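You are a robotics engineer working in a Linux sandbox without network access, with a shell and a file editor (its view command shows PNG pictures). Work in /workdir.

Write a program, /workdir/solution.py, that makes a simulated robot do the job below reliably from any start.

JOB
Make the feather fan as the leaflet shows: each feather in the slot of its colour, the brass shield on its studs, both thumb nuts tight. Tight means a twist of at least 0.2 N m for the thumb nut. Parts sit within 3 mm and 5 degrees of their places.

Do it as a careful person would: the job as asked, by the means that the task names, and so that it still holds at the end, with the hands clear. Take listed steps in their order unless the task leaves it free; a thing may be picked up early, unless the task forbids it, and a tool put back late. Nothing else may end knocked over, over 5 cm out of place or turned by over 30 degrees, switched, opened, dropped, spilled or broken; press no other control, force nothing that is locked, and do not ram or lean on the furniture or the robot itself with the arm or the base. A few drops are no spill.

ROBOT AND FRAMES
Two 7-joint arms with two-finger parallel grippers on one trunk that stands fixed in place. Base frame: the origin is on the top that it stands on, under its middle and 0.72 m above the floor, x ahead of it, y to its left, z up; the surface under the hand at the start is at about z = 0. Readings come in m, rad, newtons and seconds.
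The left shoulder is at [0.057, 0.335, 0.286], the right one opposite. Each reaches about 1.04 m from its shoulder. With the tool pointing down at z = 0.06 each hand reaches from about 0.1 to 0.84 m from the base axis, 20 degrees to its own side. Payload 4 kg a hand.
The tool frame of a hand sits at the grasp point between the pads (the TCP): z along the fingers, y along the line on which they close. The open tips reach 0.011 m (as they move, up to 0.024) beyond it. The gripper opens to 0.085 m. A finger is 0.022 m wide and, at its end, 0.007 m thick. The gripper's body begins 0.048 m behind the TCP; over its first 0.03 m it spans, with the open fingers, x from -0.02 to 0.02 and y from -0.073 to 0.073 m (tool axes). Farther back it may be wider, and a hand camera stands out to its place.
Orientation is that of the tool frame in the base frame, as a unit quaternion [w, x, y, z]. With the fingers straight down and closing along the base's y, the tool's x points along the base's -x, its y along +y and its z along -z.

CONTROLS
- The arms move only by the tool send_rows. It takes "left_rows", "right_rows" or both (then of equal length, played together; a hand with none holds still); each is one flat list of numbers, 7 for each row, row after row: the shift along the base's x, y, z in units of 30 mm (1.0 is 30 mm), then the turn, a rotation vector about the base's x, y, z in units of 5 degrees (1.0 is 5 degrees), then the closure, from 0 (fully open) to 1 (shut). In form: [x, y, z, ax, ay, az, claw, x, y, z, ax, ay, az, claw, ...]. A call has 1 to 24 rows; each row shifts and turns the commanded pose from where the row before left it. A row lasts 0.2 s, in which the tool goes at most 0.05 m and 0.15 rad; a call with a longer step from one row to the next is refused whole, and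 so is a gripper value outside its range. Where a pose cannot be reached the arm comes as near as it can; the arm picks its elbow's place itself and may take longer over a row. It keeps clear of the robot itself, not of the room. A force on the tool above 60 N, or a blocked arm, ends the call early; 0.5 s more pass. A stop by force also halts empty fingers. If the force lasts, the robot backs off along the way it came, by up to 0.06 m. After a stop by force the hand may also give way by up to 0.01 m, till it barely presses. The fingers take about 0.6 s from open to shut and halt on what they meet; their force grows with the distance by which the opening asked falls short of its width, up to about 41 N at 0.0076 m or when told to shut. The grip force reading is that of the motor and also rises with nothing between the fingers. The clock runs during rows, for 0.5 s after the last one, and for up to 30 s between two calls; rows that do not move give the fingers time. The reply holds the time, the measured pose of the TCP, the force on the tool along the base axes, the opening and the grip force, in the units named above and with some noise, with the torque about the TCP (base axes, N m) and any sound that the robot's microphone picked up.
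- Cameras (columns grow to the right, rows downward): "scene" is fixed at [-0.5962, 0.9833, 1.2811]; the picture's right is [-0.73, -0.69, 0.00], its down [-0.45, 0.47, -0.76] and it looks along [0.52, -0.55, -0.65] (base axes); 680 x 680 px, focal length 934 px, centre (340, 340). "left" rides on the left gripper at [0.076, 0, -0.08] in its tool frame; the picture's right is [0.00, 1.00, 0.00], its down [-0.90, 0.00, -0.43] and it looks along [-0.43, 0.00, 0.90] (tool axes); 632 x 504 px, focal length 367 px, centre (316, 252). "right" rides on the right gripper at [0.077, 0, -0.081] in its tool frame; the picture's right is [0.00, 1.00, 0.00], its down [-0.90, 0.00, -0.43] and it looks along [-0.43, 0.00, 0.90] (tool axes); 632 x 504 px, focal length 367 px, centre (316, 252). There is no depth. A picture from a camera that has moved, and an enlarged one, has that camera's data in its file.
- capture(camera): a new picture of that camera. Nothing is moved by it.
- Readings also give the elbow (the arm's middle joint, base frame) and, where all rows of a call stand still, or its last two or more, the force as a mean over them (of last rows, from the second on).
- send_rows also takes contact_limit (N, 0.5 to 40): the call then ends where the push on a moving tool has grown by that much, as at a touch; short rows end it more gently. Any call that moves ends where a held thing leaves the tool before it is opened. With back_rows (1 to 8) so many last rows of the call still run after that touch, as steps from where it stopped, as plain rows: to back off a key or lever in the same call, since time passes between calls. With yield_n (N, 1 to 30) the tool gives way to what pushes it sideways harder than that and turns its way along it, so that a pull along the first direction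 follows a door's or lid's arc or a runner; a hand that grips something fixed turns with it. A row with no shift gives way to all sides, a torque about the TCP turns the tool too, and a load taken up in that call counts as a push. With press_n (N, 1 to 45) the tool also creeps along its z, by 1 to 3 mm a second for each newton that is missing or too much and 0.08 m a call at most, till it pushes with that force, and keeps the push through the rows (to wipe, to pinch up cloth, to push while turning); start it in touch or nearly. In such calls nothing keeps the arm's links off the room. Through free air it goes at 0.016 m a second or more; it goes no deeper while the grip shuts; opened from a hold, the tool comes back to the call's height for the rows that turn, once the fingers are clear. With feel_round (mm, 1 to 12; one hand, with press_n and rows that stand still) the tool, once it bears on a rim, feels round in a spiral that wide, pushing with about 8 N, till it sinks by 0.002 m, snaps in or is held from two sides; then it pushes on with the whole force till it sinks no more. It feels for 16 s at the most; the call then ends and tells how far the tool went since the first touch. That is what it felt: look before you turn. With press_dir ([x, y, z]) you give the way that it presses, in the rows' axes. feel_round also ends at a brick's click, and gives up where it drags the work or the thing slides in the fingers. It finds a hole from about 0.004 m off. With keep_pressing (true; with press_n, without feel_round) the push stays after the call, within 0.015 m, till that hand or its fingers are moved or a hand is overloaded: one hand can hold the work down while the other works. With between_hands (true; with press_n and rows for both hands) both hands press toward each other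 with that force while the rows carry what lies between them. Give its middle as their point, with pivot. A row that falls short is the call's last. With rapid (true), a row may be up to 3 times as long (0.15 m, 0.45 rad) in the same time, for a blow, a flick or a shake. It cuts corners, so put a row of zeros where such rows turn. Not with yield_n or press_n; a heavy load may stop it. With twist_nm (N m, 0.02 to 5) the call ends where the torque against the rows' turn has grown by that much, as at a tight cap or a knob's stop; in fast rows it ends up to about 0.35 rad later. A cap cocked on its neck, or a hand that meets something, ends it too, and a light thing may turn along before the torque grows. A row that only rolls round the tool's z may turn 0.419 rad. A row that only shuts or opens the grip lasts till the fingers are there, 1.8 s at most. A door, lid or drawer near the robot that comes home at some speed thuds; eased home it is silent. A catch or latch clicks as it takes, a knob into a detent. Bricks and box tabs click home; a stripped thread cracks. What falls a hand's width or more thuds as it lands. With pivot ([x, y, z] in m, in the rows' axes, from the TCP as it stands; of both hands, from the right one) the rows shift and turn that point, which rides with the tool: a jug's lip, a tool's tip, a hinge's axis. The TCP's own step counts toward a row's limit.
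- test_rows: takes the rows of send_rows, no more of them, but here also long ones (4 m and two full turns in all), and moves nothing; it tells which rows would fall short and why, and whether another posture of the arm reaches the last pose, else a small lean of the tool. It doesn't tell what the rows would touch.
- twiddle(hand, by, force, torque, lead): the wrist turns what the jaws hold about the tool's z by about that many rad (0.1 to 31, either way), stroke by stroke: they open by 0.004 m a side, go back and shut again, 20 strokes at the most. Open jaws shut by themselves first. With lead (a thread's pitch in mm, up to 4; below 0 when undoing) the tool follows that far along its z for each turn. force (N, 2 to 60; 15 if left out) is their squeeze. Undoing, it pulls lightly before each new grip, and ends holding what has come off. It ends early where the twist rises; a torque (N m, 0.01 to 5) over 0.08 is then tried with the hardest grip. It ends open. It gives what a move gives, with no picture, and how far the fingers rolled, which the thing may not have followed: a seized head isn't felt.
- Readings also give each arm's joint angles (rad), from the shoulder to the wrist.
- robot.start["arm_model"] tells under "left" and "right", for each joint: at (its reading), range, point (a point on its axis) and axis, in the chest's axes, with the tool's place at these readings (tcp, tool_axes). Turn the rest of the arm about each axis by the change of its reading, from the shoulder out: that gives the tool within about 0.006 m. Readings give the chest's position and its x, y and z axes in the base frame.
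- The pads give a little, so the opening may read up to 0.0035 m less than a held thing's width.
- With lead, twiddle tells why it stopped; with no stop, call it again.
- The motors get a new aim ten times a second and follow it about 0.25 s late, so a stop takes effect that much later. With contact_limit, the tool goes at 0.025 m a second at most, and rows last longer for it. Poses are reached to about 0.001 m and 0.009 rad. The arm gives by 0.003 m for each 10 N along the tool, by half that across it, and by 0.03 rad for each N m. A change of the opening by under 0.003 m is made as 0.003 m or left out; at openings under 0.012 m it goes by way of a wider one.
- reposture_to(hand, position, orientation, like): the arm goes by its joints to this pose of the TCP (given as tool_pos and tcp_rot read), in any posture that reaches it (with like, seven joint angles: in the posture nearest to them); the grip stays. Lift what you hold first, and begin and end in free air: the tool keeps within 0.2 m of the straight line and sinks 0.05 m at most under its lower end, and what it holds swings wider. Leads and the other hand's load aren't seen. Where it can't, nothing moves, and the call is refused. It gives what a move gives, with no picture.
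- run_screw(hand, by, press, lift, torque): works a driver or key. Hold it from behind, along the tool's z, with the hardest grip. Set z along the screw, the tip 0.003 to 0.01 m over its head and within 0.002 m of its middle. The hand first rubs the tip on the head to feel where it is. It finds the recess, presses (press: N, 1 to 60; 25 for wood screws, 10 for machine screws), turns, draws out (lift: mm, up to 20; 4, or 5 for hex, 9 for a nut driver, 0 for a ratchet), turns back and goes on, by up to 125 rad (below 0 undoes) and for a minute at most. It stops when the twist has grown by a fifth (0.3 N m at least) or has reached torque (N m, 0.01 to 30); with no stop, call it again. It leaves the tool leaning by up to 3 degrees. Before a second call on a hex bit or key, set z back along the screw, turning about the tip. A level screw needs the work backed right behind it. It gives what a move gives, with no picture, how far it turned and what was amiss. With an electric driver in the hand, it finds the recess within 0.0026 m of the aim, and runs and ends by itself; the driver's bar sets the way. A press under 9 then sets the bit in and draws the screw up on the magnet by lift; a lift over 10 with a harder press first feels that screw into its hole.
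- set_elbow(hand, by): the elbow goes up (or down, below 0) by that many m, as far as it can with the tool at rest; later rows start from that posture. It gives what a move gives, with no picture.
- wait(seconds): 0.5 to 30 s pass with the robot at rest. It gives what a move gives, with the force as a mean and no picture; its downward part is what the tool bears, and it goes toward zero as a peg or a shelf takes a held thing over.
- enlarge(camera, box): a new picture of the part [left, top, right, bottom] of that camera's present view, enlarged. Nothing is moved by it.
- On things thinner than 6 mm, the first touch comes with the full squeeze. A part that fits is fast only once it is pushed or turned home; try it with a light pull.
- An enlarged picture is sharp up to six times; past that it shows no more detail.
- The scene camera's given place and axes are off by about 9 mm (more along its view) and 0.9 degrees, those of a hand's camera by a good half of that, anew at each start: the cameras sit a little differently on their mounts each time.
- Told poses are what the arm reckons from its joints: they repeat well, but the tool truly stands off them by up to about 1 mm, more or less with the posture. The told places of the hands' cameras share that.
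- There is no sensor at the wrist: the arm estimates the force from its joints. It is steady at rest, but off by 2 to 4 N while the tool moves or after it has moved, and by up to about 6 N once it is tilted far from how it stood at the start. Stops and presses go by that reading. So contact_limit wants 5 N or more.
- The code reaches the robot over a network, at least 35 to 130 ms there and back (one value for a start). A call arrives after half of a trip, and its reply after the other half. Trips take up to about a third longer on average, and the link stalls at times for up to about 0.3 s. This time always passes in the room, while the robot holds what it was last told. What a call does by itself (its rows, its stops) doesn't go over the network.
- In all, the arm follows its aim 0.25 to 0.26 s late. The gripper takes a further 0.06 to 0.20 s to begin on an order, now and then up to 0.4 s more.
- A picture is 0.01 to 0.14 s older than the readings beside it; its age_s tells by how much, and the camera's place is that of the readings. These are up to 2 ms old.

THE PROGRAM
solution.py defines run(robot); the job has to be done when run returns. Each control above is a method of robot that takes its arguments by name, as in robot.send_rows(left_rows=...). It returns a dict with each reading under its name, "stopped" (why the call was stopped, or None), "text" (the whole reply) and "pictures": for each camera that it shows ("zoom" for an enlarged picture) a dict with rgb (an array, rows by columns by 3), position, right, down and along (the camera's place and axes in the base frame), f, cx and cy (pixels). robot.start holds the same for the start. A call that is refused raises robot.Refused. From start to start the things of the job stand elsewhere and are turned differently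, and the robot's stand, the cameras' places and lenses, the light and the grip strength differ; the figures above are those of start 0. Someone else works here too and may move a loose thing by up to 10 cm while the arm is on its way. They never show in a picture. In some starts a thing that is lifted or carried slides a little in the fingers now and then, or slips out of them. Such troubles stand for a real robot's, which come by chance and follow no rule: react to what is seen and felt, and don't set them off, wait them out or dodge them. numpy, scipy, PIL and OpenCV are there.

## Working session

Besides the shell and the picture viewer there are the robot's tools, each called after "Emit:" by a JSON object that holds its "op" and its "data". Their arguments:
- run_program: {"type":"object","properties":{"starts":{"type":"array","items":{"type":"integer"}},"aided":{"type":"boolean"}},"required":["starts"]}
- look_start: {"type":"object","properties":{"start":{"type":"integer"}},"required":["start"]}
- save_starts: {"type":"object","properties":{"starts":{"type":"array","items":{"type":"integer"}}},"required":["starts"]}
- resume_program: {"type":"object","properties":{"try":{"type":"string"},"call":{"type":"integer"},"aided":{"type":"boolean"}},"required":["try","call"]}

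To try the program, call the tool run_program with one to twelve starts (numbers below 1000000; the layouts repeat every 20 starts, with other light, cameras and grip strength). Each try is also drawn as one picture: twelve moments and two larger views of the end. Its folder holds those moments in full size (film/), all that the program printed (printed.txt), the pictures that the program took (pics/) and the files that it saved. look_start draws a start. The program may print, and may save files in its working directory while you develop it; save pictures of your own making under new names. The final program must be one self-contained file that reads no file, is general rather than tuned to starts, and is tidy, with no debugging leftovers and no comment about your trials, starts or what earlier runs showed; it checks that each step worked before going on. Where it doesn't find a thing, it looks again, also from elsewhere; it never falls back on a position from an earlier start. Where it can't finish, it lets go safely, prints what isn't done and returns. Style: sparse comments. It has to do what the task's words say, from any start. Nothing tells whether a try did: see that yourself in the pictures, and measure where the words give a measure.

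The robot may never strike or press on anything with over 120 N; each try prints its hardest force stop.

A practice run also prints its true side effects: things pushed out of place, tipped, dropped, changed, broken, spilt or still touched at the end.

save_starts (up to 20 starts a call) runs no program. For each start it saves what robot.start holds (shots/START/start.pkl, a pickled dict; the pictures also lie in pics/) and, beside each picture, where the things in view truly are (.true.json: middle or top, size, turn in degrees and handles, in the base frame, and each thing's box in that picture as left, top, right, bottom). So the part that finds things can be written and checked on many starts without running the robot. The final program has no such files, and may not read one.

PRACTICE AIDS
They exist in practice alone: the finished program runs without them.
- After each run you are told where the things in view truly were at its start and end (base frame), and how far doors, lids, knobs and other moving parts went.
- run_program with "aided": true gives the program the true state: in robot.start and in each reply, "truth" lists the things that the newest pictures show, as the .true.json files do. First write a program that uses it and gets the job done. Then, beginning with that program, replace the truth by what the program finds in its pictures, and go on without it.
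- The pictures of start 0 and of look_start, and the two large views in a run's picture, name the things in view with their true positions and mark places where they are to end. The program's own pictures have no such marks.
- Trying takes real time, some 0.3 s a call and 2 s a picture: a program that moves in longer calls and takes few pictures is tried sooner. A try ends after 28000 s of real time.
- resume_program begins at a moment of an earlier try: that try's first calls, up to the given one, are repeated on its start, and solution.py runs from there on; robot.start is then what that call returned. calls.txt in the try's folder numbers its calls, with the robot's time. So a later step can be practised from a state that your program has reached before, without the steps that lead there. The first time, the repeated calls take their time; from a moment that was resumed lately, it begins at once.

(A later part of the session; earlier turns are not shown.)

```bash
cd /workdir/dev; cat w1.py v1.py
```

```text
# ---- the parts, in metres; a feather's frame lies where its tang enters a slot, z along the quill

BOARD, RACK, MARBLE = .009, .0315, .031
ARCH_AXIS, ARCH_RADIUS, TANG = .007, .074, .0205
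ROWS = ((.0492, {-40: 'red', -24: 'green', -8: 'brown', 8: 'brown', 24: 'green', 40: 'red'}),
        (.0192, {-32: 'yellow', -16: 'blue', 0: 'white', 16: 'blue', 32: 'yellow'}))
LENGTH = dict(red=.1545, green=.1545, brown=.1545, yellow=.1095, blue=.1095, white=.1095)
STUDS, STUD_TOP = np.array([[-.038, -.068, MARBLE], [-.038, .068, MARBLE]]), .047
SHIELD_SEAT, NUT_HEIGHT, NUT_SEAT = shift(-.032, 0, MARBLE), .013, .0465


def on_arch(x, angle, radius=ARCH_RADIUS):
    return shift(x, 0, ARCH_AXIS) @ turn(X, -angle) @ shift(z=radius)


STEM = np.vstack([rod((0, 0, .008), (0, 0, .023), .006, 4), rod((0, 0, .003 - TANG), (0, 0, 0), .003, 4)])


def feather_shape(colour):
    length, parts = LENGTH[colour], [STEM]
    for z in np.arange(.03, length, .006):
        half = min(.017, .006 + .031 * (z - .028) / (length - .028), .008 + .6 * (length - z)) - .0015
        parts.append(rod((0, -half, z), (0, half, z), .0015, 5))
    return np.vstack(parts)


RACK_SHAPE = slab((-.012, .012), (-.02, .02), 0, .006)
FOOT_SHAPE = np.vstack([slab((-.065, .065), (-.12, .12), MARBLE, .008)]
                       + [placed(on_arch(0, a), rod((.014, 0, -.006), (.054, 0, -.006), .006, 6)) for a in range(-70, 71, 7)]
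                       + [rod(s, s + .013 * Z, .003, 4) for s in STUDS])
SHIELD_SHAPE = np.vstack([slab((-.02, .032), (-.082, .082), .003, .0045), rod((0, 0, .005), (0, 0, .012), .009, 2)]
                         + [placed(turn(X, a), rod((.0305, 0, .02), (.0305, 0, .045), .003, 5)) for a in range(-90, 91, 12)])
NUT_SHAPE = balls([[.0065 * np.cos(a), .0065 * np.sin(a), -.0065] for a in np.arange(6) * np.pi / 3], .0065)


def feather_grasp(heading, tilt, reach=.011):
    """The tool in a feather's frame: the pads hold the collar and pass under the vane."""
    return shift(z=.025) @ pointing(heading, tilt) @ shift(.011, 0, reach - .025)


def low_grasp(heading, tilt):
    """For a lying feather: the fingertips reach only just past its axis."""
    return feather_grasp(heading, tilt, .005 / np.sin(np.radians(tilt)))


def shield_grasp(heading, tilt):
    return shift(z=.0045 + .011 * np.sin(np.radians(max(tilt, 8)))) @ pointing(heading, tilt) @ shift(z=-.0235)


def nut_grasp(heading, tilt, depth=.009):
    return shift(z=-depth) @ pointing(heading, tilt) @ shift(z=-.023)


GRASP_OPENING, RELEASE_OPENING = .02, .0155
# where a lying feather can be pinched: how far from the collar's middle, how thick it is there, at which tilts
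PINCHES = ((0, .0117, (30, 38, 45, 60, 90)), (-.01, .0117, (45, 60, 90)), (.009, .0117, (90,)), (-.028, .0062, (60, 90)))
PADS = shift(-.008, 0, .019)
GRASPS = [(heading, tilt) for headings, tilts in (((-15, 15, 165, 195), (30, 25, 35, 22)),
                                                  ((-105, -75, 75, 105), (35, 30, 42)),
                                                  ((-45, 45, 135, 225), (35, 40, 45)))
          for tilt in tilts for heading in headings]
BRASS_GRASPS = [(side * heading, tilt) for tilt in (8, 0, 16, 28, 40, 50)
                for heading in (15, 30, 45, 60, 0, *range(75, 181, 15)) for side in (-1, 1)]
# A nut that lies collar up is taken from the side, to be turned over, or else from above, to be moved.
NUT_GRASPS = [nut_grasp(*way) for way in BRASS_GRASPS] + [
    shift(z=-.0055) @ pointing(heading, tilt) @ shift(x, 0, z)
    for tilt, x, z in ((115, .0085, -.02), (180, 0, -.0205), (195, 0, -.0205)) for heading in range(0, 360, 15)]


def feather_path(seat, grasp):
    """Tool poses: standing off, over the slot, in the slot, and drawn back from the collar."""
    return [seat @ shift(z=.035) @ grasp @ shift(z=-.055), seat @ shift(z=TANG + .005) @ grasp, seat @ grasp,
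            seat @ grasp @ shift(z=-.028)]


def approach(tool):
    return [shift(z=.06) @ tool @ shift(z=-.04), tool @ shift(z=-.025), tool]


def heading_and_tilt(grasp):
    return np.degrees([np.arctan2(grasp[1, 2], grasp[0, 2]), np.arccos(np.clip(-grasp[2, 2], -1, 1))])


def feather_laid(grasp):
    """How a feather is laid on the table from this grasp: nearly level, its vane as flat as the hand allows."""
    heading, _ = heading_and_tilt(grasp)
    roll = np.clip((heading + 90) % 180 - 90, -45, 45) - heading
    return shift(-.06, 0, .004) @ turn(Y, 75) @ shift(z=TANG) @ turn(Z, roll)


def nut_laid(grasp):
    """Flat or, if it is held from the side, so far over on its edge that it tips collar down."""
    heading, tilt = heading_and_tilt(grasp)
    lean, height = (0, .014) if tilt < 60 else (tilt - 48, .016) if tilt < 145 else (180, .001)
    return shift(z=height) @ turn(Y, lean) @ turn(Z, -heading)


class Socket:
    """A slot of the arch (with its colour and angle) or a hole in a rack."""

    def __init__(self, pose, colour=None, angle=0, holds=None):
        self.pose, self.colour, self.angle, self.holds = pose, colour, angle, holds

    def feather_pose(self):
        sag = 3.4 * np.sign(self.angle)
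        return self.pose @ shift(z=-.01) @ turn(X, -sag) @ shift(z=.01)


# ---- seeing

BINS = 121
# hue, its tolerance, and the least saturation
PAINTS = dict(red=(3, 11, .4), brown=(26, 6, .43), brass=(42, 8, .35), yellow=(51, 9, .35), green=(128, 22, .3),
              blue=(220, 20, .3), wood=(33, 8, .2), table=(148, 22, .12))


def likeness(rgb, paint):
    hsv = cv2.cvtColor(np.float32(rgb).reshape(1, -1, 3), cv2.COLOR_RGB2HSV).reshape(rgb.shape)
    hue, saturation, value = np.moveaxis(hsv, -1, 0)
    if paint in ('dark', 'bore'):
        return np.clip(1.6 - 7 * value, 0, 1)
    if paint == 'shade':
        return 1 - value
    if paint in ('white', 'grey'):
        return np.clip(1.8 - 6 * saturation, 0, 1) * np.clip(6 * value - .6, 0, 1)
    middle, tolerance, least = PAINTS[paint]
    off = ((hue - middle + 180) % 360 - 180) / tolerance
    like = np.exp(-off ** 4) * np.clip(.5 + 4 * (saturation - least), 0, 1)
    if paint == 'brass':
        glare = np.clip(6 * value - 3.4, 0, 1) * np.clip(3 * value - 2.3 + 8 * (rgb[..., 1] - rgb[..., 2]), 0, 1)
        return np.maximum(like, glare)
    return like


def colour_cast(rgb):
    pixels = rgb[::4, ::4].reshape(-1, 3).astype(float)
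    tint = np.log(pixels[(pixels.min(1) > 30) & (pixels.max(1) < 250)])
    tint -= tint.mean(1, keepdims=True)
    grey = np.zeros(3)
    for reach in (.3, .2, .12, .08, .06, .06):
        grey = np.median(tint[norm(tint - grey, axis=1) < reach], 0)
    return np.exp(grey)


class Solid:
    """A convex piece of a part, or a flat mark on it that is seen from the side it faces."""

    def __init__(self, points, paint=None, facing=None):
        self.points, self.paint, self.facing = np.reshape(points, (-1, 3)), paint, facing
        self.planes = None if facing is not None else np.unique(ConvexHull(self.points).equations.round(7), axis=0)

    def hides(self, eye, points):
        height = self.planes[:, :3] @ eye + self.planes[:, 3] + .0002
        slope = (points - eye) @ self.planes[:, :3].T
        cross = -height / np.where(np.abs(slope) < 1e-12, 1e-12, slope)
        return np.where(slope < 0, cross, 0).max(1) < np.where(slope >= 0, cross, 1).min(1)


def lathe(*profile):
    return np.array([[r * np.cos(a), r * np.sin(a), z] for r, z in profile for a in np.arange(24) * np.pi / 12])


def ring(radius, z=0., n=8):
    return lathe((radius, z))[::24 // n]


def box(xs, ys, zs):
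    return np.array(list(product(xs, ys, zs)))


def mark(T, points, paint):
    return Solid(apply(T, points), paint, T[:3, 2])


def facets(points, paint):
    """A convex solid as its flat faces, so that the creases between them count as edges."""
    return [Solid(points[np.abs(points @ plane[:3] + plane[3]) < 1e-6], paint, plane[:3]) for plane in Solid(points).planes]


class Picture:
    def __init__(self, data, hand, mount, cast):
        self.hand = hand
        rgb = data['rgb'] / cast / 255
        # A burnt-out channel is brighter than it reads.
        rgb = np.where(data['rgb'] > 245, np.maximum(rgb, rgb[..., 1:2] * [1.08, 1, 1]), rgb)
        self.rgb = cv2.GaussianBlur(np.float32(rgb), None, .7)
        self.told = frame(Rot.from_matrix(np.c_[data['right'], data['down'], data['along']]).as_matrix(), data['position'])
        self.pose, self.f, self.centre = self.told @ mount, data['f'], np.array([data['cx'], data['cy']]) - .5
        self.clear = np.pad(np.ones(np.array(self.rgb.shape[:2]) - 6, np.uint8), 3)
        self.maps = {}

    def hide(self, solids, pose):
        for solid in solids:
            points = apply(pose, solid.points)
            if apply(inv(self.pose), points)[:, 2].min() > .005:
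                cv2.fillConvexPoly(self.clear, cv2.convexHull(np.int32(self.project(points).round())), 0)
        self.maps = {}
        return self

    def map(self, paint):
        if paint not in self.maps:
            like, value = likeness(self.rgb, paint), self.rgb.mean(2)
            standing_out = lambda reach: value / (cv2.medianBlur(np.uint8(200 * value), 2 * int(reach) + 1) / 200 + .02)
            if paint == 'brass':
                # Where brass mirrors a lamp it has the lamp's colour.
                like = np.maximum(like, np.clip(4 * (value / np.percentile(value, 70) - 1.55), 0, 1))
            if paint == 'white':
                like = like * np.clip(4 * (standing_out(self.f / 9) - 1), 0, 1)
            if paint == 'bore':
                like = np.clip(3 * (.92 - standing_out(self.f / 40)), 0, 1)
            self.maps[paint] = cv2.GaussianBlur(np.float32(like), None, 1.2) * self.clear
        return self.maps[paint]

    def pixels(self, points):
        u, v = np.moveaxis(self.project(points) + .5, -1, 0)
        return np.clip(v, 0, self.clear.shape[0] - 1).astype(int), np.clip(u, 0, self.clear.shape[1] - 1).astype(int)

    def project(self, points):
        local = (points - self.pose[:3, 3]) @ self.pose[:3, :3]
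        return self.f * local[..., :2] / np.maximum(local[..., 2:], 1e-3) + self.centre

    def outline(self, solids, pose):
        """Points on the visible edges of the solids, their outward normals in the picture, and their solids."""
        eye, found = apply(inv(pose), self.pose[:3, 3]), []
        for index, solid in enumerate(solids):
            if solid.facing is None or unit(eye - solid.points.mean(0)) @ solid.facing > .15:
                pixels = self.project(apply(pose, solid.points))
                hull = cv2.convexHull(np.float32(pixels), returnPoints=False)[:, 0]
                hull = np.r_[hull, hull[0]]
                sides = np.diff(pixels[hull], axis=0)
                way = np.r_[0, np.cumsum(norm(sides, axis=1))]
                n = int(np.clip(way[-1] / 7, 10, 80))
                stops = (np.arange(n) + .5) / n * way[-1]
                points = np.stack([np.interp(stops, way, axis) for axis in solid.points[hull].T], 1)
                normals = unit(sides[np.searchsorted(way, stops) - 1]) @ [[0, -1], [1, 0]]
                found.append(np.c_[points, normals, np.full(n, index)])
        found = np.vstack(found + [np.zeros((0, 6))])
        points = apply(pose, found[:, :3])
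        seen = self.clear[self.pixels(points)] > 0
        for index, solid in enumerate(solids):
            if solid.facing is None:
                seen &= ~solid.hides(eye, found[:, :3]) | (found[:, 5] == index)
        return points[seen], found[seen, 3:5], found[seen, 5].astype(int)

    def edges(self, points, normals, reach, paints):
        """How much like the edge of a thing of that paint each place across the outline looks."""
        across = normals[:, None] * (reach[:, None] * np.linspace(-1, 1, BINS))[..., None]
        line = np.float32(self.project(points)[:, None] + across)
        along = np.float32(normals[:, None, ::-1] * [-1, 1])
        rgb = sum(cv2.remap(self.rgb, line + k * along, None, cv2.INTER_LINEAR, borderMode=cv2.BORDER_REPLICATE)
                  for k in (-3, -1.5, 0, 1.5, 3)) / 5
        smooth = gaussian_filter1d(rgb, 3, axis=1, mode='nearest')
        step = 8 * norm(gaussian_filter1d(rgb, 3, axis=1, order=1, mode='nearest'), axis=2) / (smooth.mean(2) + .15)
        step /= step.max(1, keepdims=True) + .06
        inside = smooth[:, np.maximum(np.arange(BINS) - 9, 0)]
        for paint in set(paints) - {None}:
            step[paints == paint] *= .3 + .7 * likeness(inside[paints == paint], paint)
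        return step


def align(pictures, solids, pose, spread, pivot=None, trust=.3):
    """Fits a part's outline to the pictures. spread tells how far it may be off, along and about the axes of
    the pivot, in mm and degrees. Gives its pose and how well its outline was seen, from 0 to 1."""
    pivot = pose if pivot is None else pivot
    spread = np.array(spread) * np.repeat([.001, np.pi / 180], 3)
    moved = lambda change: pivot @ nudge(change * spread) @ inv(pivot) @ pose
    paints, random = np.array([solid.paint for solid in solids]), np.random.default_rng(0)
    mean, scatter = np.zeros(6), np.eye(6)
    for _ in range(4):
        here, tables, slopes = moved(mean), [], []
        for picture in pictures:
            points, normals, owner = picture.outline(solids, here)
            if len(points):
                steps = [picture.project(apply(moved(mean + d) @ inv(here), points)) for d in .01 * np.eye(6)]
                slope = ((np.array(steps) - picture.project(points)) * normals).sum(2).T * 100
                reach = np.maximum(3 * np.sqrt(((slope @ scatter) * slope).sum(1)), 9)
                tables.append(picture.edges(points, normals, reach, paints[owner]))
                slopes.append(slope / reach[:, None] * (BINS // 2))
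        if not tables:
            return pose, 0.
        table, slope, origin = np.pad(np.vstack(tables), ((0, 0), (1, 1))), np.vstack(slopes), mean
        rows = np.arange(len(table))
        read = lambda change: table[rows, np.clip((change - origin) @ slope.T + BINS / 2 + 1, 0, BINS + 1).astype(int)]
        wide = scatter
        for n in (3000, 600, 400, 300, 300):
            trials = np.vstack([mean, random.multivariate_normal(mean, scatter, n)])
            score = trust * read(trials).sum(1) - (trials ** 2).sum(1) / 2
            best = trials[np.argsort(-score)[:30]]
            mean, scatter = best[:15].mean(0), 1.5 * np.cov(best.T) + .02 * scatter
        scatter = 2 * scatter + .06 * wide
    return moved(mean), read(mean).sum() / (len(rows) + 8)


def best_of(fits):
    return max(fits, key=lambda fit: fit[1], default=(None, 0))


def share(pictures, points, paint):
    """How much of the paint the pictures show at each set of points."""
    pixels = [picture.pixels(points) for picture in pictures]
    shown = sum(picture.map(paint)[at].mean(-1) for picture, at in zip(pictures, pixels))
    return shown / np.maximum(sum(picture.clear[at].mean(-1) for picture, at in zip(pictures, pixels)), min(len(pictures), 1.5))


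def rate(pictures, probes, poses):
    """probes: (points, paint, weight) with the paint that a part shows there, or for a weight below 0 does not."""
    scores = []
    for T in np.array_split(np.float32(poses), len(poses) // 20000 + 1):
        scores.append(sum(weight * share(pictures, points @ T[:, :3, :3].transpose(0, 2, 1) + T[:, None, :3, 3], paint)
                          for points, paint, weight in probes))
    return np.hstack(scores)


def spots(pictures, paint, size, area, heights, n, pitch):
    """The n points of a grid over the area (two corners) that show a patch of the paint, no larger than size."""
    grid = np.stack(np.meshgrid(*[np.arange(a, b, pitch) for a, b in zip(*area)], heights), -1).reshape(-1, 1, 3)
    score = share(pictures, np.float32(grid), paint)
    grid, score = grid[score > .2], score[score > .2]
    return grid[np.argsort(share(pictures, np.float32(grid + ring(size)), paint) - score)[:n], 0]


def spread_out(places, turns, anchor):
    """Poses that have each of the turns and bring the anchor to each of the places."""
    poses = np.tile(np.array(turns), (len(places), 1, 1, 1))
    poses[..., :3, 3] = places[:, None] - poses[..., :3, :3] @ anchor
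    return poses.reshape(-1, 4, 4)


def search(pictures, probes, poses, spread, n):
    """The n best places for a part, with their scores, starting from many poses."""
    random, found = np.random.default_rng(0), []
    spread, middle = np.array(spread) * np.repeat([.001, np.pi / 180], 3), probes[0][0].mean(0)
    ends = np.c_[probes[0][0][[0, -1]], np.ones(2)].T
    apart = lambda a, b: norm((a - b)[..., :3, :] @ ends, axis=-2).max(-1) > .015
    poses = poses[np.argsort(-rate(pictures, probes, poses))] if len(poses) else poses
    while len(poses) and len(found) < 2 * n + 4:
        best, poses = poses[0], poses[apart(poses, poses[0])]
        for scale in .8 ** np.arange(8):
            change = random.normal(0, scale * spread, (200, 6)) * (np.arange(200) > 0)[:, None]
            trials = np.tile(np.eye(4), (200, 1, 1))
            trials[:, :3, :3] = Rot.from_rotvec(change[:, 3:]).as_matrix()
            trials[:, :3, 3] = change[:, :3] + middle - trials[:, :3, :3] @ middle
            scores = rate(pictures, probes, best @ trials)
            best = best @ trials[scores.argmax()]
        found.append((scores.max(), best))
    found.sort(key=lambda entry: -entry[0])
    return [(score, T) for i, (score, T) in enumerate(found) if all(apart(T, better) for _, better in found[:i])][:n]


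def pin_down(pictures, probes, solids, starts, spread):
    """The best fit of a part's outline that is reached from any of several rough poses."""
    fits = []
    for start in starts:
        pose = search(pictures, probes, start[None], 1.5 * np.array(spread), 1)[0][1]
        for scale in (1, .5):
            pose, seen = align(pictures, solids, pose, scale * np.array(spread), pose @ shift(*probes[0][0].mean(0) / 2))
        fits.append((pose, seen))
    return best_of(fits)
```

```bash
cd /workdir/dev; cat v2.py
```

```text
# ---- how the parts look

def fingers(opening):
    return [Solid(box(*b)) for b in hand_boxes(opening)[:10] + [-.0007, .0007]]


def vane_edge(colour, margin=0.):
    t, half = np.array([(0, 2.5), (.25, 10), (.4, 14), (.55, 16.2), (.67, 16.6), (.8, 15), (.9, 12), (.97, 8), (1, 3)]).T
    return np.array([[0, side * (h / 1000 + margin), z] for side in (-1, 1)
                     for h, z in zip(half, .028 + t * (LENGTH[colour] - .028))])


COLLAR_AXIS = np.linspace((0, 0, .007), (0, 0, .022), 3)


def feather_probes(colour):
    edge, outside, collar = vane_edge(colour), vane_edge(colour, .006), COLLAR_AXIS
    return [(np.vstack([collar[:1], edge[[1, 10, 2, 11, 3, 12, 4, 13, 6, 15]] * [1, .55, 1]]), colour, .6), (collar, colour, .4),
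            (np.r_[outside[1:8:2], outside[10:17:2], [[0, 0, LENGTH[colour] + .007]]], colour, -.5),
            (np.r_[ring(.012, .012, 4), ring(.012, .03, 4)][1::2], colour, -.3), (-collar[:2], 'white', .2)]


DOTS = [mark(on_arch(x - .007, angle, .0752), lathe((.0032, 0)), colour) for x, row in ROWS for angle, colour in row.items()]
DOT_CENTRES = np.array([dot.points.mean(0) for dot in DOTS])
MOUTH = box((-.0032, .0032), (-.0042, .0042), [0])
ARCH_MARKS = DOTS + [mark(on_arch(x, angle), MOUTH, 'dark') for x, row in ROWS for angle in row]
FOOT_PROBES = [(np.array([m.points.mean(0) for m in ARCH_MARKS if m.paint == paint]), paint, weight)
               for paint, weight in dict(green=.2, blue=.2, yellow=.2, red=.2, dark=.2).items()]
FOOT_PROBES += [(points - [.014, 0, 0], paint, -weight) for points, paint, weight in FOOT_PROBES]
HOLE_MARKS = 2 * [mark(np.eye(4), .94 * MOUTH, None)] + [mark(np.eye(4), box((-.0128, .0128), (-.06, .06), [0]), 'wood')]
RIM = np.vstack([np.linspace(MOUTH[a], MOUTH[b], 4, endpoint=False) for a, b in ((0, 1), (1, 3), (3, 2), (2, 0))])
HOLE_PROBES = [(np.vstack([.4 * RIM, .75 * RIM]), 'shade', 1), (np.vstack([1.2 * RIM, 1.45 * RIM]), 'shade', -1)]
RACK_PROBES = HOLE_PROBES + [(box((-.01, .01), (-.015, .015), [0]), 'wood', .3), (box((-.016, .016), [0], [0]), 'wood', -.3)]
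FOOT_BULK = [Solid(box((-.067, .067), (-.122, .122), (BOARD, MARBLE))),
             Solid([on_arch(x, angle)[:3, 3] for x in (.008, .06) for angle in range(-70, 71, 10)])]
MARBLE_LOOK = Solid(box((-.064, .064), (-.12, .12), (BOARD, MARBLE - .001)), 'white')
STUD_LOOK = [Solid(lathe((.003, 0), (.003, .015), (.0023, .016)) + stud, 'brass') for stud in STUDS]
STUD_IN_SHIELD = Solid(lathe((.003, .0025), (.003, .015), (.0023, .016)), 'brass')

TANG_FACES = facets(np.vstack([box((-.00253, .00253), (-.00353, .00353), (.0039 - TANG, .003)),
                               box((-.0011, .0011), (-.0019, .0019), [-TANG])]), 'grey')
COLLAR = {c: Solid(lathe((.004, .0025), (.006, .00465), (.006, .0255), (.0028, .03)), c) for c in LENGTH}
VANE = {c: Solid(np.vstack([vane_edge(c) + side * .0004 * X for side in (-1, 1)]), c) for c in LENGTH}

SHIELD_LOOK = [Solid(box((-.0197, .032), (-.082, .082), (0, .0025)), 'brass'),
               Solid([[x, .0463 * np.cos(a), .0026 + .0463 * np.sin(a)] for x in (.029, .032)
                      for a in np.linspace(0, np.pi, 17)], 'brass'),
               Solid(lathe((.009, .009), (.009, .019), (.0063, .022)), 'brass')]
SHIELD_LOOK += [mark(shift(-.006, y, .0025), lathe((.0037, 0)), None) for y in STUDS[:, 1]]
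SHIELD_PROBES = [(box((-.015, .005, .024), (-.077, -.04, .04, .077), [.0025]), 'brass', 1),
                 (box([-.026], (-.07, -.03, .03, .07), [0]), 'brass', -.3), (box([.039], (-.07, .07), [0]), 'brass', -.2),
                 (box((-.01, .02), (-.089, .089), [0]), 'brass', -.3), (box([-.006], STUDS[:, 1], [.002]), 'brass', -.2)]
NUT_LOOK = [Solid(lathe((.0123, 0), (.0128, -.001), (.0128, -.008), (.0123, -.009)), 'brass'),
            mark(np.eye(4), lathe((.0123, 0)), 'brass'), mark(np.eye(4), lathe((.0033, 0)), 'dark')]
NUT_OVER = shift(z=-.009) @ turn(X, 180)
NUT_BOTH_SIDES = NUT_LOOK + NUT_LOOK[2:] + [Solid(lathe((.007, -.009), (.007, -.013)), 'brass')]
NUT_BOTH_SIDES += [mark(NUT_OVER, lathe((.0123, 0)), 'brass')] + 2 * [mark(NUT_OVER, lathe((.0033, .004)), 'dark')]
NUT_PROBES = [(ring(.008), 'brass', .7), (np.zeros((1, 3)), 'dark', .3), (ring(.021, -.004), 'brass', -.6)]
BORE_PROBES = [(ring(.001, n=4), 'bore', .6), (ring(.0075), 'brass', .5), (ring(.0075), 'bore', -.6)]
YAWS = [turn(Z, a) for a in range(0, 360, 4)]


def find_foot(pictures, probes, area):
    blue = FOOT_PROBES[1][0][0]
    poses = spread_out(spots(pictures, 'blue', .008, area, [blue[2]], 600, .002), YAWS, blue)
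    return search(pictures, probes, poses, (1.5, 1.5, 1.5, 0, 0, 2), 1)


def find_hole(pictures, pose):
    poses = np.array([pose @ shift(x, y) for x, y in product(np.linspace(-.006, .006, 13), repeat=2)])
    return search(pictures, HOLE_PROBES, poses, (.5, .5, 0, 0, 0, 0), 1)[0][1]


def find_standing(pictures, area, colour):
    probes = [(np.linspace((0, 0, .008), (0, 0, .024), 3), colour, .7), (ring(.0095), 'wood', .3), (ring(.012, .02), colour, -.4)]
    poses = spread_out(spots(pictures, colour, .012, area, [RACK + .018], 3000, .002), [np.eye(4)], .018 * Z)
    return search(pictures, probes, poses, (1, 1, 0, 0, 0, 0), 4)


def find_feather(pictures, area, colour):
    turns = [yaw @ turn(Y, lean) @ turn(Z, roll) for yaw in YAWS[::2]
             for lean, roll in ((30, 45), (55, 0), (75, 0), (90, 0), (110, 0), (55, 90), (75, 90), (95, 90))]
    places = spots(pictures, colour, .025, area, BOARD + np.array([.003, .025, .05, .08, .11]), 600, .005)
    poses = spread_out(places, turns, .65 * LENGTH[colour] * Z)
    return search(pictures, feather_probes(colour), poses[poses[:, 2, 3] > 0], (3, 3, 4, 3, 4, 10), 6)


def find_in_sockets(pictures, sockets, colour):
    """A feather that stands in one of the sockets, if only by the tip of its tang."""
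    poses = [socket.pose @ turn(X, a) @ turn(Y, b) @ shift(z=up)
             for socket, a, b, up in product(sockets, (-14, 0, 14), (-14, 0, 14), (0, .012))]
    return search(pictures, feather_probes(colour), np.array(poses), (1, 1, 2, 2, 2, 3), 1)


def find_shield(pictures, area):
    places = spots(pictures, 'brass', .04, area, BOARD + np.array([.0025, .0105, .025, .04]), 2000, .006)
    poses = spread_out(places, YAWS, np.array([0, .04, .0025]))
    leans = [np.eye(4), turn(X, 15), turn(X, -15), turn(Y, 22), turn(Y, -22)]
    fits = [pin_down(pictures, SHIELD_PROBES, SHIELD_LOOK, level(T, T[2, 3]) @ leans, (4, 4, 6, 4, 6, 3))
            for score, T in search(pictures, SHIELD_PROBES, poses, (3, 3, 2, 2, 2, 2), 2) if score > .5]
    pose, seen = best_of(fits)
    if seen < .37 or pose[2, 2] < .8:
        return []
    return [level(pose, pose[2, 3]) if pose[2, 2] > .996 else pose]


def find_nuts(pictures, area):
    places = spots(pictures, 'brass', .022, area, NUT_HEIGHT + np.array([0, BOARD, MARBLE]), 6000, .0025)
    found = search(pictures, NUT_PROBES, spread_out(places, [np.eye(4)], .008 * X), (1, 1, 1, 0, 0, 0), 4)
    fits = [align(pictures, NUT_LOOK, T, (2, 2, 2, 0, 0, 0)) for score, T in found if score > .42]
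    # Against the shield only a nut's bore stands out.
    places = spots(pictures, 'bore', .0075, area, np.arange(.012, .052, .004), 4000, .0015)
    found = search(pictures, BORE_PROBES, spread_out(places, [np.eye(4)], 0 * Z), (1, 1, 2, 0, 0, 0), 4)
    bores = [align(pictures, NUT_LOOK, T, (1, 1, 2, 0, 0, 0)) for score, T in found if score > .95]
    return [pose for pose, seen in fits if seen > .28] + [pose for pose, seen in bores if seen > .2]


# berth: the room it is given when carried; retakes: grasps that serve once it has been laid at the origin;
# flips: the ways up that look alike from afar
Part = namedtuple('Part', 'name shape width berth retakes laid look colour number find flips', defaults=[None] * 4)
FEATHERS = {colour: Part(f'{colour} feather', feather_shape(colour), .0117, .022,
                         [turn(Z, yaw) @ shift(-.04, 0, .007) @ turn(Y, 90) @ low_grasp(0, 38) for yaw in (-8, 8)],
                         feather_laid, TANG_FACES + 2 * [COLLAR[colour]] + [VANE[colour]], colour) for colour in LENGTH}
SHIELD = Part('shield', SHIELD_SHAPE, .0177, .007, [shield_grasp(heading, 8) for heading in (-15, 15)],
              lambda grasp: shift(z=.001), SHIELD_LOOK, None, 1, find_shield, [np.eye(4)])
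NUT = Part('thumb nut', NUT_SHAPE, .0254, .01, [shift(z=NUT_HEIGHT) @ nut_grasp(heading, 8) for heading in (-30, 30)],
           nut_laid, NUT_BOTH_SIDES, None, 2, find_nuts, [np.eye(4), NUT_OVER])


def viewpoint(target, heading, tilt, distance):
    return shift(*target) @ pointing(heading, tilt) @ frame(CAMERA[:3, :3]) @ shift(z=-distance) @ inv(CAMERA)


def around(point, reach):
    return point[:2] - reach, point[:2] + reach


class Cameras:
    """The hands' cameras; mount is how far each truly sits off its told place."""

    def __init__(self, rig):
        self.rig, self.mount, self.cast = rig, dict.fromkeys(HANDS, np.eye(4)), {}

    def take(self, hand, at, size, masks=10):
        robot, tool = self.rig.robot, self.rig.pose(hand)
        lens = robot.start['pictures'][hand]
        whole, local = np.array(lens['rgb'].shape[1::-1]), apply(inv(tool @ CAMERA @ self.mount[hand]), at)
        half = whole / 2 * max(lens['f'] * size / abs(local[2]) / whole[0], 1 / 6)
        if half[0] < .45 * whole[0]:
            middle = np.clip(lens['f'] * local[:2] / local[2] + [lens['cx'], lens['cy']], half, whole - half)
            reply = robot.enlarge(camera=hand, box=np.r_[middle - half, middle + half].astype(int).tolist())
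        else:
            reply = robot.capture(camera=hand)
        data, = reply['pictures'].values()
        if hand not in self.cast:
            self.cast[hand] = colour_cast(data['rgb'])
        return Picture(data, hand, self.mount[hand], self.cast[hand]).hide(fingers(self.rig.opening(hand))[:masks], tool)

    def calibrate(self, hand, sightings, foot):
        """Fits the camera's mount and the foot's place to pictures of the coloured dots from several sides."""
        moved = lambda v: foot @ nudge([*v[6:8], 0, 0, 0, v[8]])

        def errors(v):
            for picture, _ in sightings:
                picture.pose = picture.told @ nudge(v)
            off = [(picture.project(apply(moved(v), DOT_CENTRES)) - dots) / picture.f for picture, dots in sightings]
            return np.r_[250 * np.ravel(off), 30 * v[:3], 20 * v[3:6]]

        best = least_squares(errors, np.zeros(9), x_scale=.01)
        if len(sightings) < 3 or best.fun.std() > .5:
            raise Mishap(f'the {hand} camera has no good views of the foot')
        self.mount[hand] = nudge(best.x)
        return moved(best.x)
```

```bash
cd /workdir/dev; sed -n 421,760p j1.py
```

```text
    def pinches(self, pose, sockets, world, floor):
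        """Ways to take a lying feather, with their merits; only one held by the middle of its collar can go in a socket."""
        for along, width, tilts in PINCHES:
            ways = []
            for tilt, heading, hand in product(tilts, range(0, 360, 15), HANDS):
                grasp = shift(z=along) @ low_grasp(heading, tilt)
                grade = (pose @ grasp)[2, 2] < -.3 and self.grade(hand, approach(pose @ grasp), width + .006, world, floor)
                if grade > .1:
                    ways.append((.3 * grade, hand, grasp, width, None, np.eye(4)))
                    for socket, flip in product(sockets if tilt <= 45 and not along else (), (np.eye(4), turn(Z, 180))):
                        both = min(grade, self.grade(hand, feather_path(socket.pose, flip @ grasp), RELEASE_OPENING, world))
                        if both > .1:
                            ways.append((both + .3 * grade - .2 * bool(socket.colour), hand, grasp, width, socket, flip))
                        if both == grade:
                            break
            yield from ways
            if any(way[0] > .18 for way in ways):
                return

    def pick_up(self, colour, pose):
        """Takes a lying feather to an empty socket or, if no grasp serves for both, to a better place to lie."""
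        rig, world = self.rig, self.world()
        floor = BOARD if apply(pose, .015 * Z)[2] > BOARD + .002 else 0
        ways = list(self.pinches(pose, self.open_sockets(colour) if abs(pose[2, 1]) < .4 else [], world, floor))
        if not ways:
            return self.push(pose, world, floor)
        _, hand, grasp, width, socket, flip = max(ways, key=lambda way: way[0] + .05 * rig.random.random())
        self.go(hand, approach(pose @ grasp), GRASP_OPENING)
        picture = self.look(hand, apply(pose, .02 * Z), .12)
        pose, _ = align([picture], FEATHERS[colour].look, pose, (1.5, 1.5, 1.5, 1, 1, 2), pose @ shift(z=.03))
        off, near, home = approach(pose @ grasp)
        rig.glide(hand, near, step=.01, opening=width + .0075)
        if not rig.reach_for(hand, home):
            rig.move(hand, .001 * Z)
        rig.seize(hand, FEATHERS[colour]._replace(width=width), pose @ inv(flip), flip @ grasp)
        rig.move(hand, .07 * Z)
        if socket:
            self.deliver(hand, colour, socket, flip @ grasp)
        else:
            rig.load[hand].shelved = True
            self.let_go()
        return True

    def push(self, pose, world, floor):
        """Slides a feather's collar into the open with the shut fingertips, if they can come down behind it."""
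        rig, stem, ways = self.rig, placed(pose, STEM), []
        room = lambda part, move: ball_gap([part[:, :3] + move + .01 * Z], part[:, 3], world)[0]
        futile = [way for place, way in self.pushes if norm(place - pose[:3, 3]) < .006]
        for heading, length, aside in product(range(0, 360, 15), (.02, .035, .05, .07), (-.007, 0, .007)):
            plough = shift(*apply(pose, .015 * Z)) @ turn(Z, heading) @ shift(y=aside)
            move = length * plough[:3, 0]
            gain = min(.022, room(stem[:4], move)) - room(stem[:4], 0)
            if gain > .003 and min(room(stem, t * move) for t in (.25, .5, .75, 1)) > min(0, room(stem, 0)) - .002:
                x, y, _, radius = placed(inv(plough), stem).T
                start = plough @ shift((x - radius)[np.abs(y) < .011 + radius].min() - .009, 0, -.001)
                # A push toward the tang is the steadier one: the vane trails behind.
                merit = gain - .1 * length - .3 * abs(aside) - .004 * pose[:3, 2] @ unit(move) + .004 * rig.random.random()
                merit -= .03 * sum(way @ unit(move) > .7 for way in futile)
                ways.append((merit, start, move + .003 * unit(move)))
        leans = [np.eye(4)] + [turn(axis, angle) for axis in (X, Y) for angle in (-22, 22)]
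        for (_, start, move), lean, side, hand in product(sorted(ways, key=lambda way: -way[0]), leans, (-90, 90), HANDS):
            low = start @ lean @ pointing(side, 0) @ shift(z=-fingertip(0))
            path = [shift(z=.07) @ low, low, shift(*move / 2) @ low, shift(*move) @ low]
            if self.grade(hand, path, 0, world, floor) > .5:
                self.pushes.append((pose[:3, 3], unit(move)))
                self.go(hand, path, 0)
                rig.glide(hand, shift(z=.01) @ low, step=.008, contact_limit=8)
                rig.reach_for(hand, shift(z=-.008) @ low)
                rig.move(hand, .001 * Z)
                rig.move(hand, move, step=.004, contact_limit=9)
                rig.move(hand, .06 * Z)
                self.last_place = path[-1][:3, 3]
                return True
        return False

    # -- shield and nuts

    def seek(self, part, pictures, area):
        for pose in part.find(pictures, area):
            known = [(other, T) for other in (SHIELD, NUT) for T in self.loose[other.name]]
            known += [(other, self.foot @ T) for other, T in self.fitted if other is part]
            gaps = [ball_gap(pose[None, None, :3, 3], 0, placed(T, other.shape))[0] for other, T in known]
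            if min(gaps, default=1) > .008 and sum(other is part for other, _ in known) < part.number:
                self.loose[part.name].append(pose)

    def fetch(self, part, grasps, placing):
        """Picks up a loose part with the first hand and grasp that also suit the path placing(grasp)."""
        rig, known = self.rig, self.loose[part.name]
        for pictures, area in () if known else self.searches():
            self.seek(part, pictures, area)
            if known:
                break
        if not known:
            raise Mishap(f'a {part.name} is not to be found')
        pose, world = known[0], self.world()
        to_foot = (self.foot - pose)[:2, 3]
        inward = .06 * unit(to_foot) if norm(to_foot) > .17 else -.01 * self.foot[:2, 0]
        descent = lambda T: [shift(*inward * T[2, 2] ** 2, .09) @ T, shift(z=.03) @ T, T, shift(*inward, .045) @ T]
        floor = min(BOARD, *(apply(pose, solid.points)[:, 2].min() + .001 for solid in part.look))
        opening = part.width + .012
        best = 0, 0, None, None
        for grasp, hand in product(grasps, HANDS):
            if best[0] < 1 and (grade := self.grade(hand, descent(pose @ grasp), opening, world, floor)):
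                both = min(grade, self.grade(hand, placing(grasp), opening, world)) if grasp[2, 2] < 0 else 0
                best = max(best, (round(both, 1), min(grade, .5), hand, grasp), key=lambda way: way[:2])
        both, grade, hand, grasp = best
        if not grade:
            known.pop(0)
            raise Mishap(f'the {part.name} lies out of reach')
        self.go(hand, descent(pose @ grasp), .06, placing(grasp))
        known.pop(0)
        for leg, spread in ((1, (3, 3, 1, .5, .5, 2)), (2, (1.5, 1.5, .7, .5, .5, 1))):
            picture = self.look(hand, pose[:3, 3], .08 + 2 * np.abs(part.shape[:, 1]).max())
            pose, seen = best_of(align([picture], part.look, pose @ flip, spread, level(pose, pose[2, 3])) for flip in part.flips)
            if seen < .3:
                raise Mishap(f'the {part.name} is not where it was')
            if pose[2, 2] * grasp[2, 2] > 0:
                known.insert(0, pose)
                raise Mishap(f'the {part.name} lies the other way up')
            rig.open(hand, (.06, opening)[leg - 1])
            rig.glide(hand, descent(pose @ grasp)[leg], step=.005, contact_limit=10)
        rig.seize(hand, part, pose, grasp)
        rig.glide(hand, *descent(pose @ grasp)[1::2], step=.01)
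        if not both:
            raise Mishap(f'the {part.name} has to be laid down and taken anew')
        return hand, grasp

    def sight_seat(self, picture):
        picture.hide(SHIELD_LOOK, self.held(picture.hand))
        foot, seen = align([picture], STUD_LOOK, self.foot, (1.2, 1.2, .3, 0, 0, .3))
        return (foot if seen > .2 else self.foot) @ SHIELD_SEAT

    def sight_stud(self, picture, axis):
        """A stud is faint against the shield, so the marble's edge is fitted along with it."""
        picture.hide(NUT_LOOK, self.held(picture.hand))
        look = [Solid(apply(inv(axis) @ self.foot, MARBLE_LOOK.points), 'white')] + 3 * [STUD_IN_SHIELD]
        pose, seen = best_of(align([picture], look, axis @ shift(*start), (2, 2, .3, 0, 0, .3))
                             for start in (0 * Z, *ring(.003, n=4)))
        return pose if seen > .3 else axis

    def feel_round(self, hand):
        self.rig.send(hand, [np.zeros(6)] * 2, press_n=8, feel_round=4, press_dir=[0, 0, -1])

    def fit_shield(self):
        rig, seat = self.rig, self.foot @ SHIELD_SEAT
        placing = lambda grasp: [shift(z=z) @ seat @ grasp for z in (.06, .02, 0)]
        hand, grasp = self.fetch(SHIELD, [shield_grasp(*way) for way in BRASS_GRASPS], placing)
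        aside = (inv(seat) @ self.held(hand))[1, 3]
        for y in (.2, .1):
            via = seat @ shift(-.006, y * np.sign(aside), .027) @ grasp
            if abs(aside) > y + .03 and self.grade(hand, [via], SHIELD.width, self.world()) > .5:
                self.go(hand, [via], then=placing(grasp))
        self.go(hand, placing(grasp))
        load = rig.load[hand]
        for x, y in TRIAL_OFFSETS[[0, 0, 1, 2, 5, 6]] / 2:
            tool = lambda z: seat @ shift(x, y, z) @ inv(load.pose)
            picture = self.look(hand, self.held(hand)[:3, 3], 1)
            for spread in ((2, .7, 2, 2, 5, 5), (1, .5, 1, 1, 2, 1)):
                self.refit(picture, SHIELD_LOOK, spread)
            seat = self.sight_seat(picture)
            rig.glide(hand, tool(.022), step=.01)
            self.refit(self.look(hand, self.held(hand)[:3, 3], 1), SHIELD_LOOK, (1, .5, 1, 1, 2, 1))
            rig.glide(hand, tool(.02))
            if not rig.glide(hand, tool(.011), step=.001, contact_limit=6):
                self.feel_round(hand)
            if self.held(hand)[2, 3] < STUD_TOP - .003:
                rig.move(hand, (MARBLE - .002 - self.held(hand)[2, 3]) * Z, step=.002, contact_limit=7)
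            if self.held(hand)[2, 3] < MARBLE + .004:
                break
            rig.move(hand, (MARBLE + .06 - self.held(hand)[2, 3]) * Z)
        else:
            raise Mishap('the shield does not go onto its studs')
        rig.open(hand, .034)
        rig.move(hand, .05 * Z)
        pose, seen = align([self.look(hand, seat[:3, 3], 1)], SHIELD_LOOK, seat, (1, 1, 2.5, 1.5, 1.5, .7))
        if seen < .25 or np.abs(apply(pose, SHIELD_SHAPE[:, :3]) - apply(seat, SHIELD_SHAPE[:, :3])).mean(0).max() > .0045:
            raise Mishap('the shield does not lie flat on the foot')
        self.fitted.append((SHIELD, inv(self.foot) @ seat))

    def stroke(self, axis):
        """Tool poses: standing off a stud, then the start, the middle and the end of one turning stroke."""
        poses = [level(axis, NUT_SEAT + .001) @ nut_grasp(heading, 8, .0075) for heading in (40, 0, -40)]
        return [shift(-.01, 0, .045) @ poses[0]] + poses

    def sight_nut(self, hand, axis):
        """How far the nut on this stud still stands above the shield."""
        picture = self.look(hand, level(axis, NUT_SEAT)[:3, 3], .07)
        fits = [align([picture], NUT_LOOK, level(axis, NUT_SEAT + gap), (.5, .5, 2, 0, 0, 0)) for gap in (0, .003, .006)]
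        pose, seen = best_of(fits)
        if seen < .2:
            raise Mishap('the thumb nut is not on its stud')
        return pose[2, 3] - NUT_SEAT

    def start_nut(self, n):
        rig, axis = self.rig, self.foot @ shift(*STUDS[n])
        hand, _ = self.fetch(NUT, NUT_GRASPS, lambda grasp: self.stroke(axis))
        load = rig.load[hand]
        self.go(hand, self.stroke(axis))
        for x, y in TRIAL_OFFSETS[[0, 0, 1, 2, 5, 6]]:
            picture = self.look(hand, self.held(hand)[:3, 3] - .015 * Z, .1)
            self.refit(picture, NUT_LOOK, (2, .5, 2, .5, 4, 0))
            axis = self.sight_stud(picture, self.foot @ shift(*STUDS[n]))
            above = frame(self.held(hand)[:3, :3], axis[:3, 3] + (x, y, 0))
            rig.glide(hand, level(above, STUD_TOP + NUT_HEIGHT + .003) @ inv(load.pose), step=.01)
            if not rig.glide(hand, level(above, STUD_TOP + NUT_HEIGHT - .006) @ inv(load.pose), step=.001, contact_limit=6):
                self.feel_round(hand)
            *aside, height = (self.held(hand) - axis)[:3, 3]
            if norm(aside) < .005 and MARBLE + height < STUD_TOP + NUT_HEIGHT - .004:
                break
            rig.glide(hand, self.stroke(axis)[0], step=.008)
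        else:
            raise Mishap('the thumb nut does not go onto its stud')
        axis = frame(self.foot[:3, :3], self.held(hand)[:3, 3])
        rig.open(hand, .034)
        rig.glide(hand, shift(z=.015) @ rig.pose(hand), self.stroke(axis)[0], step=.01)
        gap = self.sight_nut(hand, axis)
        if not .0025 < gap < .0105:
            self.loose[NUT.name].insert(0, level(axis, NUT_SEAT + gap))
            raise Mishap('the thumb nut does not sit on the thread')
        self.fitted.append((NUT, inv(self.foot) @ level(axis, NUT_SEAT + .006)))
        self.started = hand, gap

    def tighten(self):
        """Turns the nut that was put on last until it has come down and stops the twist, stroke after stroke."""
        rig, (hand, first), axis = self.rig, self.started, self.foot @ self.fitted[-1][1]
        off, *stroke = path = self.stroke(axis)
        strokes = stops = 0
        for _ in range(8):
            self.go(hand, path, .034)
            down = self.sight_nut(hand, axis) < max(.003, first - .003)
            if stops > 2 and (down or strokes > 22) or down and strokes > 39:
                return
            rig.glide(hand, shift(z=.015) @ stroke[0], stroke[0], step=.01)
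            for _ in range(8):
                strokes += 1
                stopped = not rig.glide(hand, *stroke[1:], opening=0, twist_nm=.45)
                rig.glide(hand, stroke[0], opening=.034)
                stops += stopped
                if stopped and stops > 2:
                    break
            rig.glide(hand, shift(z=.015) @ stroke[0], off, step=.01)
        raise Mishap('the thumb nut does not come down tight')

    # -- when a step goes wrong

    def let_go(self):
        """Sets down what the working hand holds, and draws the hand back."""
        rig, hand = self.rig, self.hand
        if hand is None:
            return
        load = rig.load[hand]
        if load and load.part.colour and abs(load.width - load.part.width) < .0013 and not load.shelved:
            self.shelve(hand, load)
        if rig.load[hand] and load.width > .001:
            self.set_down(hand, load)
        self.last_place = rig.pose(hand)[:3, 3]
        if not rig.asked[hand]:
            rig.open(hand, max(rig.opening(hand) + .006, RELEASE_OPENING))
        if self.last_place[2] < .2:
            back = rig.pose(hand) @ shift(z=-.03)
            rig.glide(hand, back, shift(z=.03) @ back, step=.006, contact_limit=10)
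        self.hand = None

    def shelve(self, hand, load):
        load.shelved, grasp, world = True, inv(load.pose), self.world()
        for hole in sorted(self.holes, key=lambda hole: norm((hole.pose - self.held(hand))[:3, 3])):
            if not hole.holds and self.grade(hand, feather_path(hole.pose, grasp), RELEASE_OPENING, world) > .1:
                return self.deliver(hand, load.part.colour, hole, grasp)

    def set_down(self, hand, load):
        """Lays the load on a free spot of the board, where it can be taken up well."""
        rig, part, world = self.rig, load.part, self.world()
        if abs(load.width - part.width) > .002 and load.shape is part.shape:
            load.shape = part.shape + [0, 0, 0, .012]
            if part.colour:
                # A feather that slides off its collar is caught by the quill, its vane flat between the pads.
                load.pose = inv(shift(z=.025) @ feather_grasp(90, heading_and_tilt(load.pose)[1]))
            if not rig.move(hand, .06 * Z, contact_limit=10):
                return
        rest = part.laid(inv(load.pose))
        tool = rest @ inv(load.pose)
        tool[2, 3] += max(0, .002 - hand_gap(tool, load.width + .006, world[:0], 0)[0])
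        places = np.array([shift(*self.foot[:2, 3] + (x, y), BOARD) @ turn(Z, yaw) for x, y, yaw in
                           product(np.arange(-.06, .1, .02), np.arange(-.36, .37, .02), range(0, 360, 30))])
        lying = apply(rest, part.shape[::5, :3]) @ places[:, :3, :3].transpose(0, 2, 1) + places[:, None, :3, 3]
        room = ball_gap(lying * [1, 1, 0] + .02 * Z, 0, world) + .006 * rig.random.random(len(places))
        handy = lambda place: any(all(self.grade(h, approach(place @ T), part.width + .006, world) > .6
                                      for T in part.retakes) for h in HANDS)
        for choosy in (True, False):
            for place in places[np.argsort(-room)[:min(400, (room > .02).sum())]]:
                path = [shift(z=.08) @ place @ tool, place @ tool]
                if self.grade(hand, path, load.width + .006, world) > .6 and (not choosy or handy(place)):
                    self.go(hand, path)
                    rig.glide(hand, path[1], step=.004, contact_limit=6)
                    return
        raise Mishap(f'there is no room to set the {part.name} down')

    def persist(self, step, *arguments):
        for attempt in range(14):
            try:
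                if attempt:
                    self.let_go()
                    if self.surveyed:
                        self.follow_foot()
                step(*arguments)
                return True
            except (Mishap, self.rig.robot.Refused) as mishap:
                print(mishap)
                self.rig.setbacks += [self.rig.aim] * bool(self.rig.aim)
        return False

    def withdraw(self):
        self.let_go()
        for hand in HANDS:
            self.park(hand)


def run(robot):
    job = Job(robot)
    steps = [('finding the parts', job.survey),
             ('the long feathers', job.fill, job.rows[0]),
             ('the short feathers', job.fill, job.rows[1]),
             ('the shield', job.fit_shield),
             ('putting on the first thumb nut', job.start_nut, 0),
             ('tightening the first thumb nut', job.tighten),
             ('putting on the second thumb nut', job.start_nut, 1),
             ('tightening the second thumb nut', job.tighten)]
    while steps and job.persist(*steps[0][1:]):
        steps.pop(0)
    job.persist(job.withdraw)
    print('Not done: ' + ', '.join(step[0] for step in steps) if steps else 'The fan is finished.')
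```

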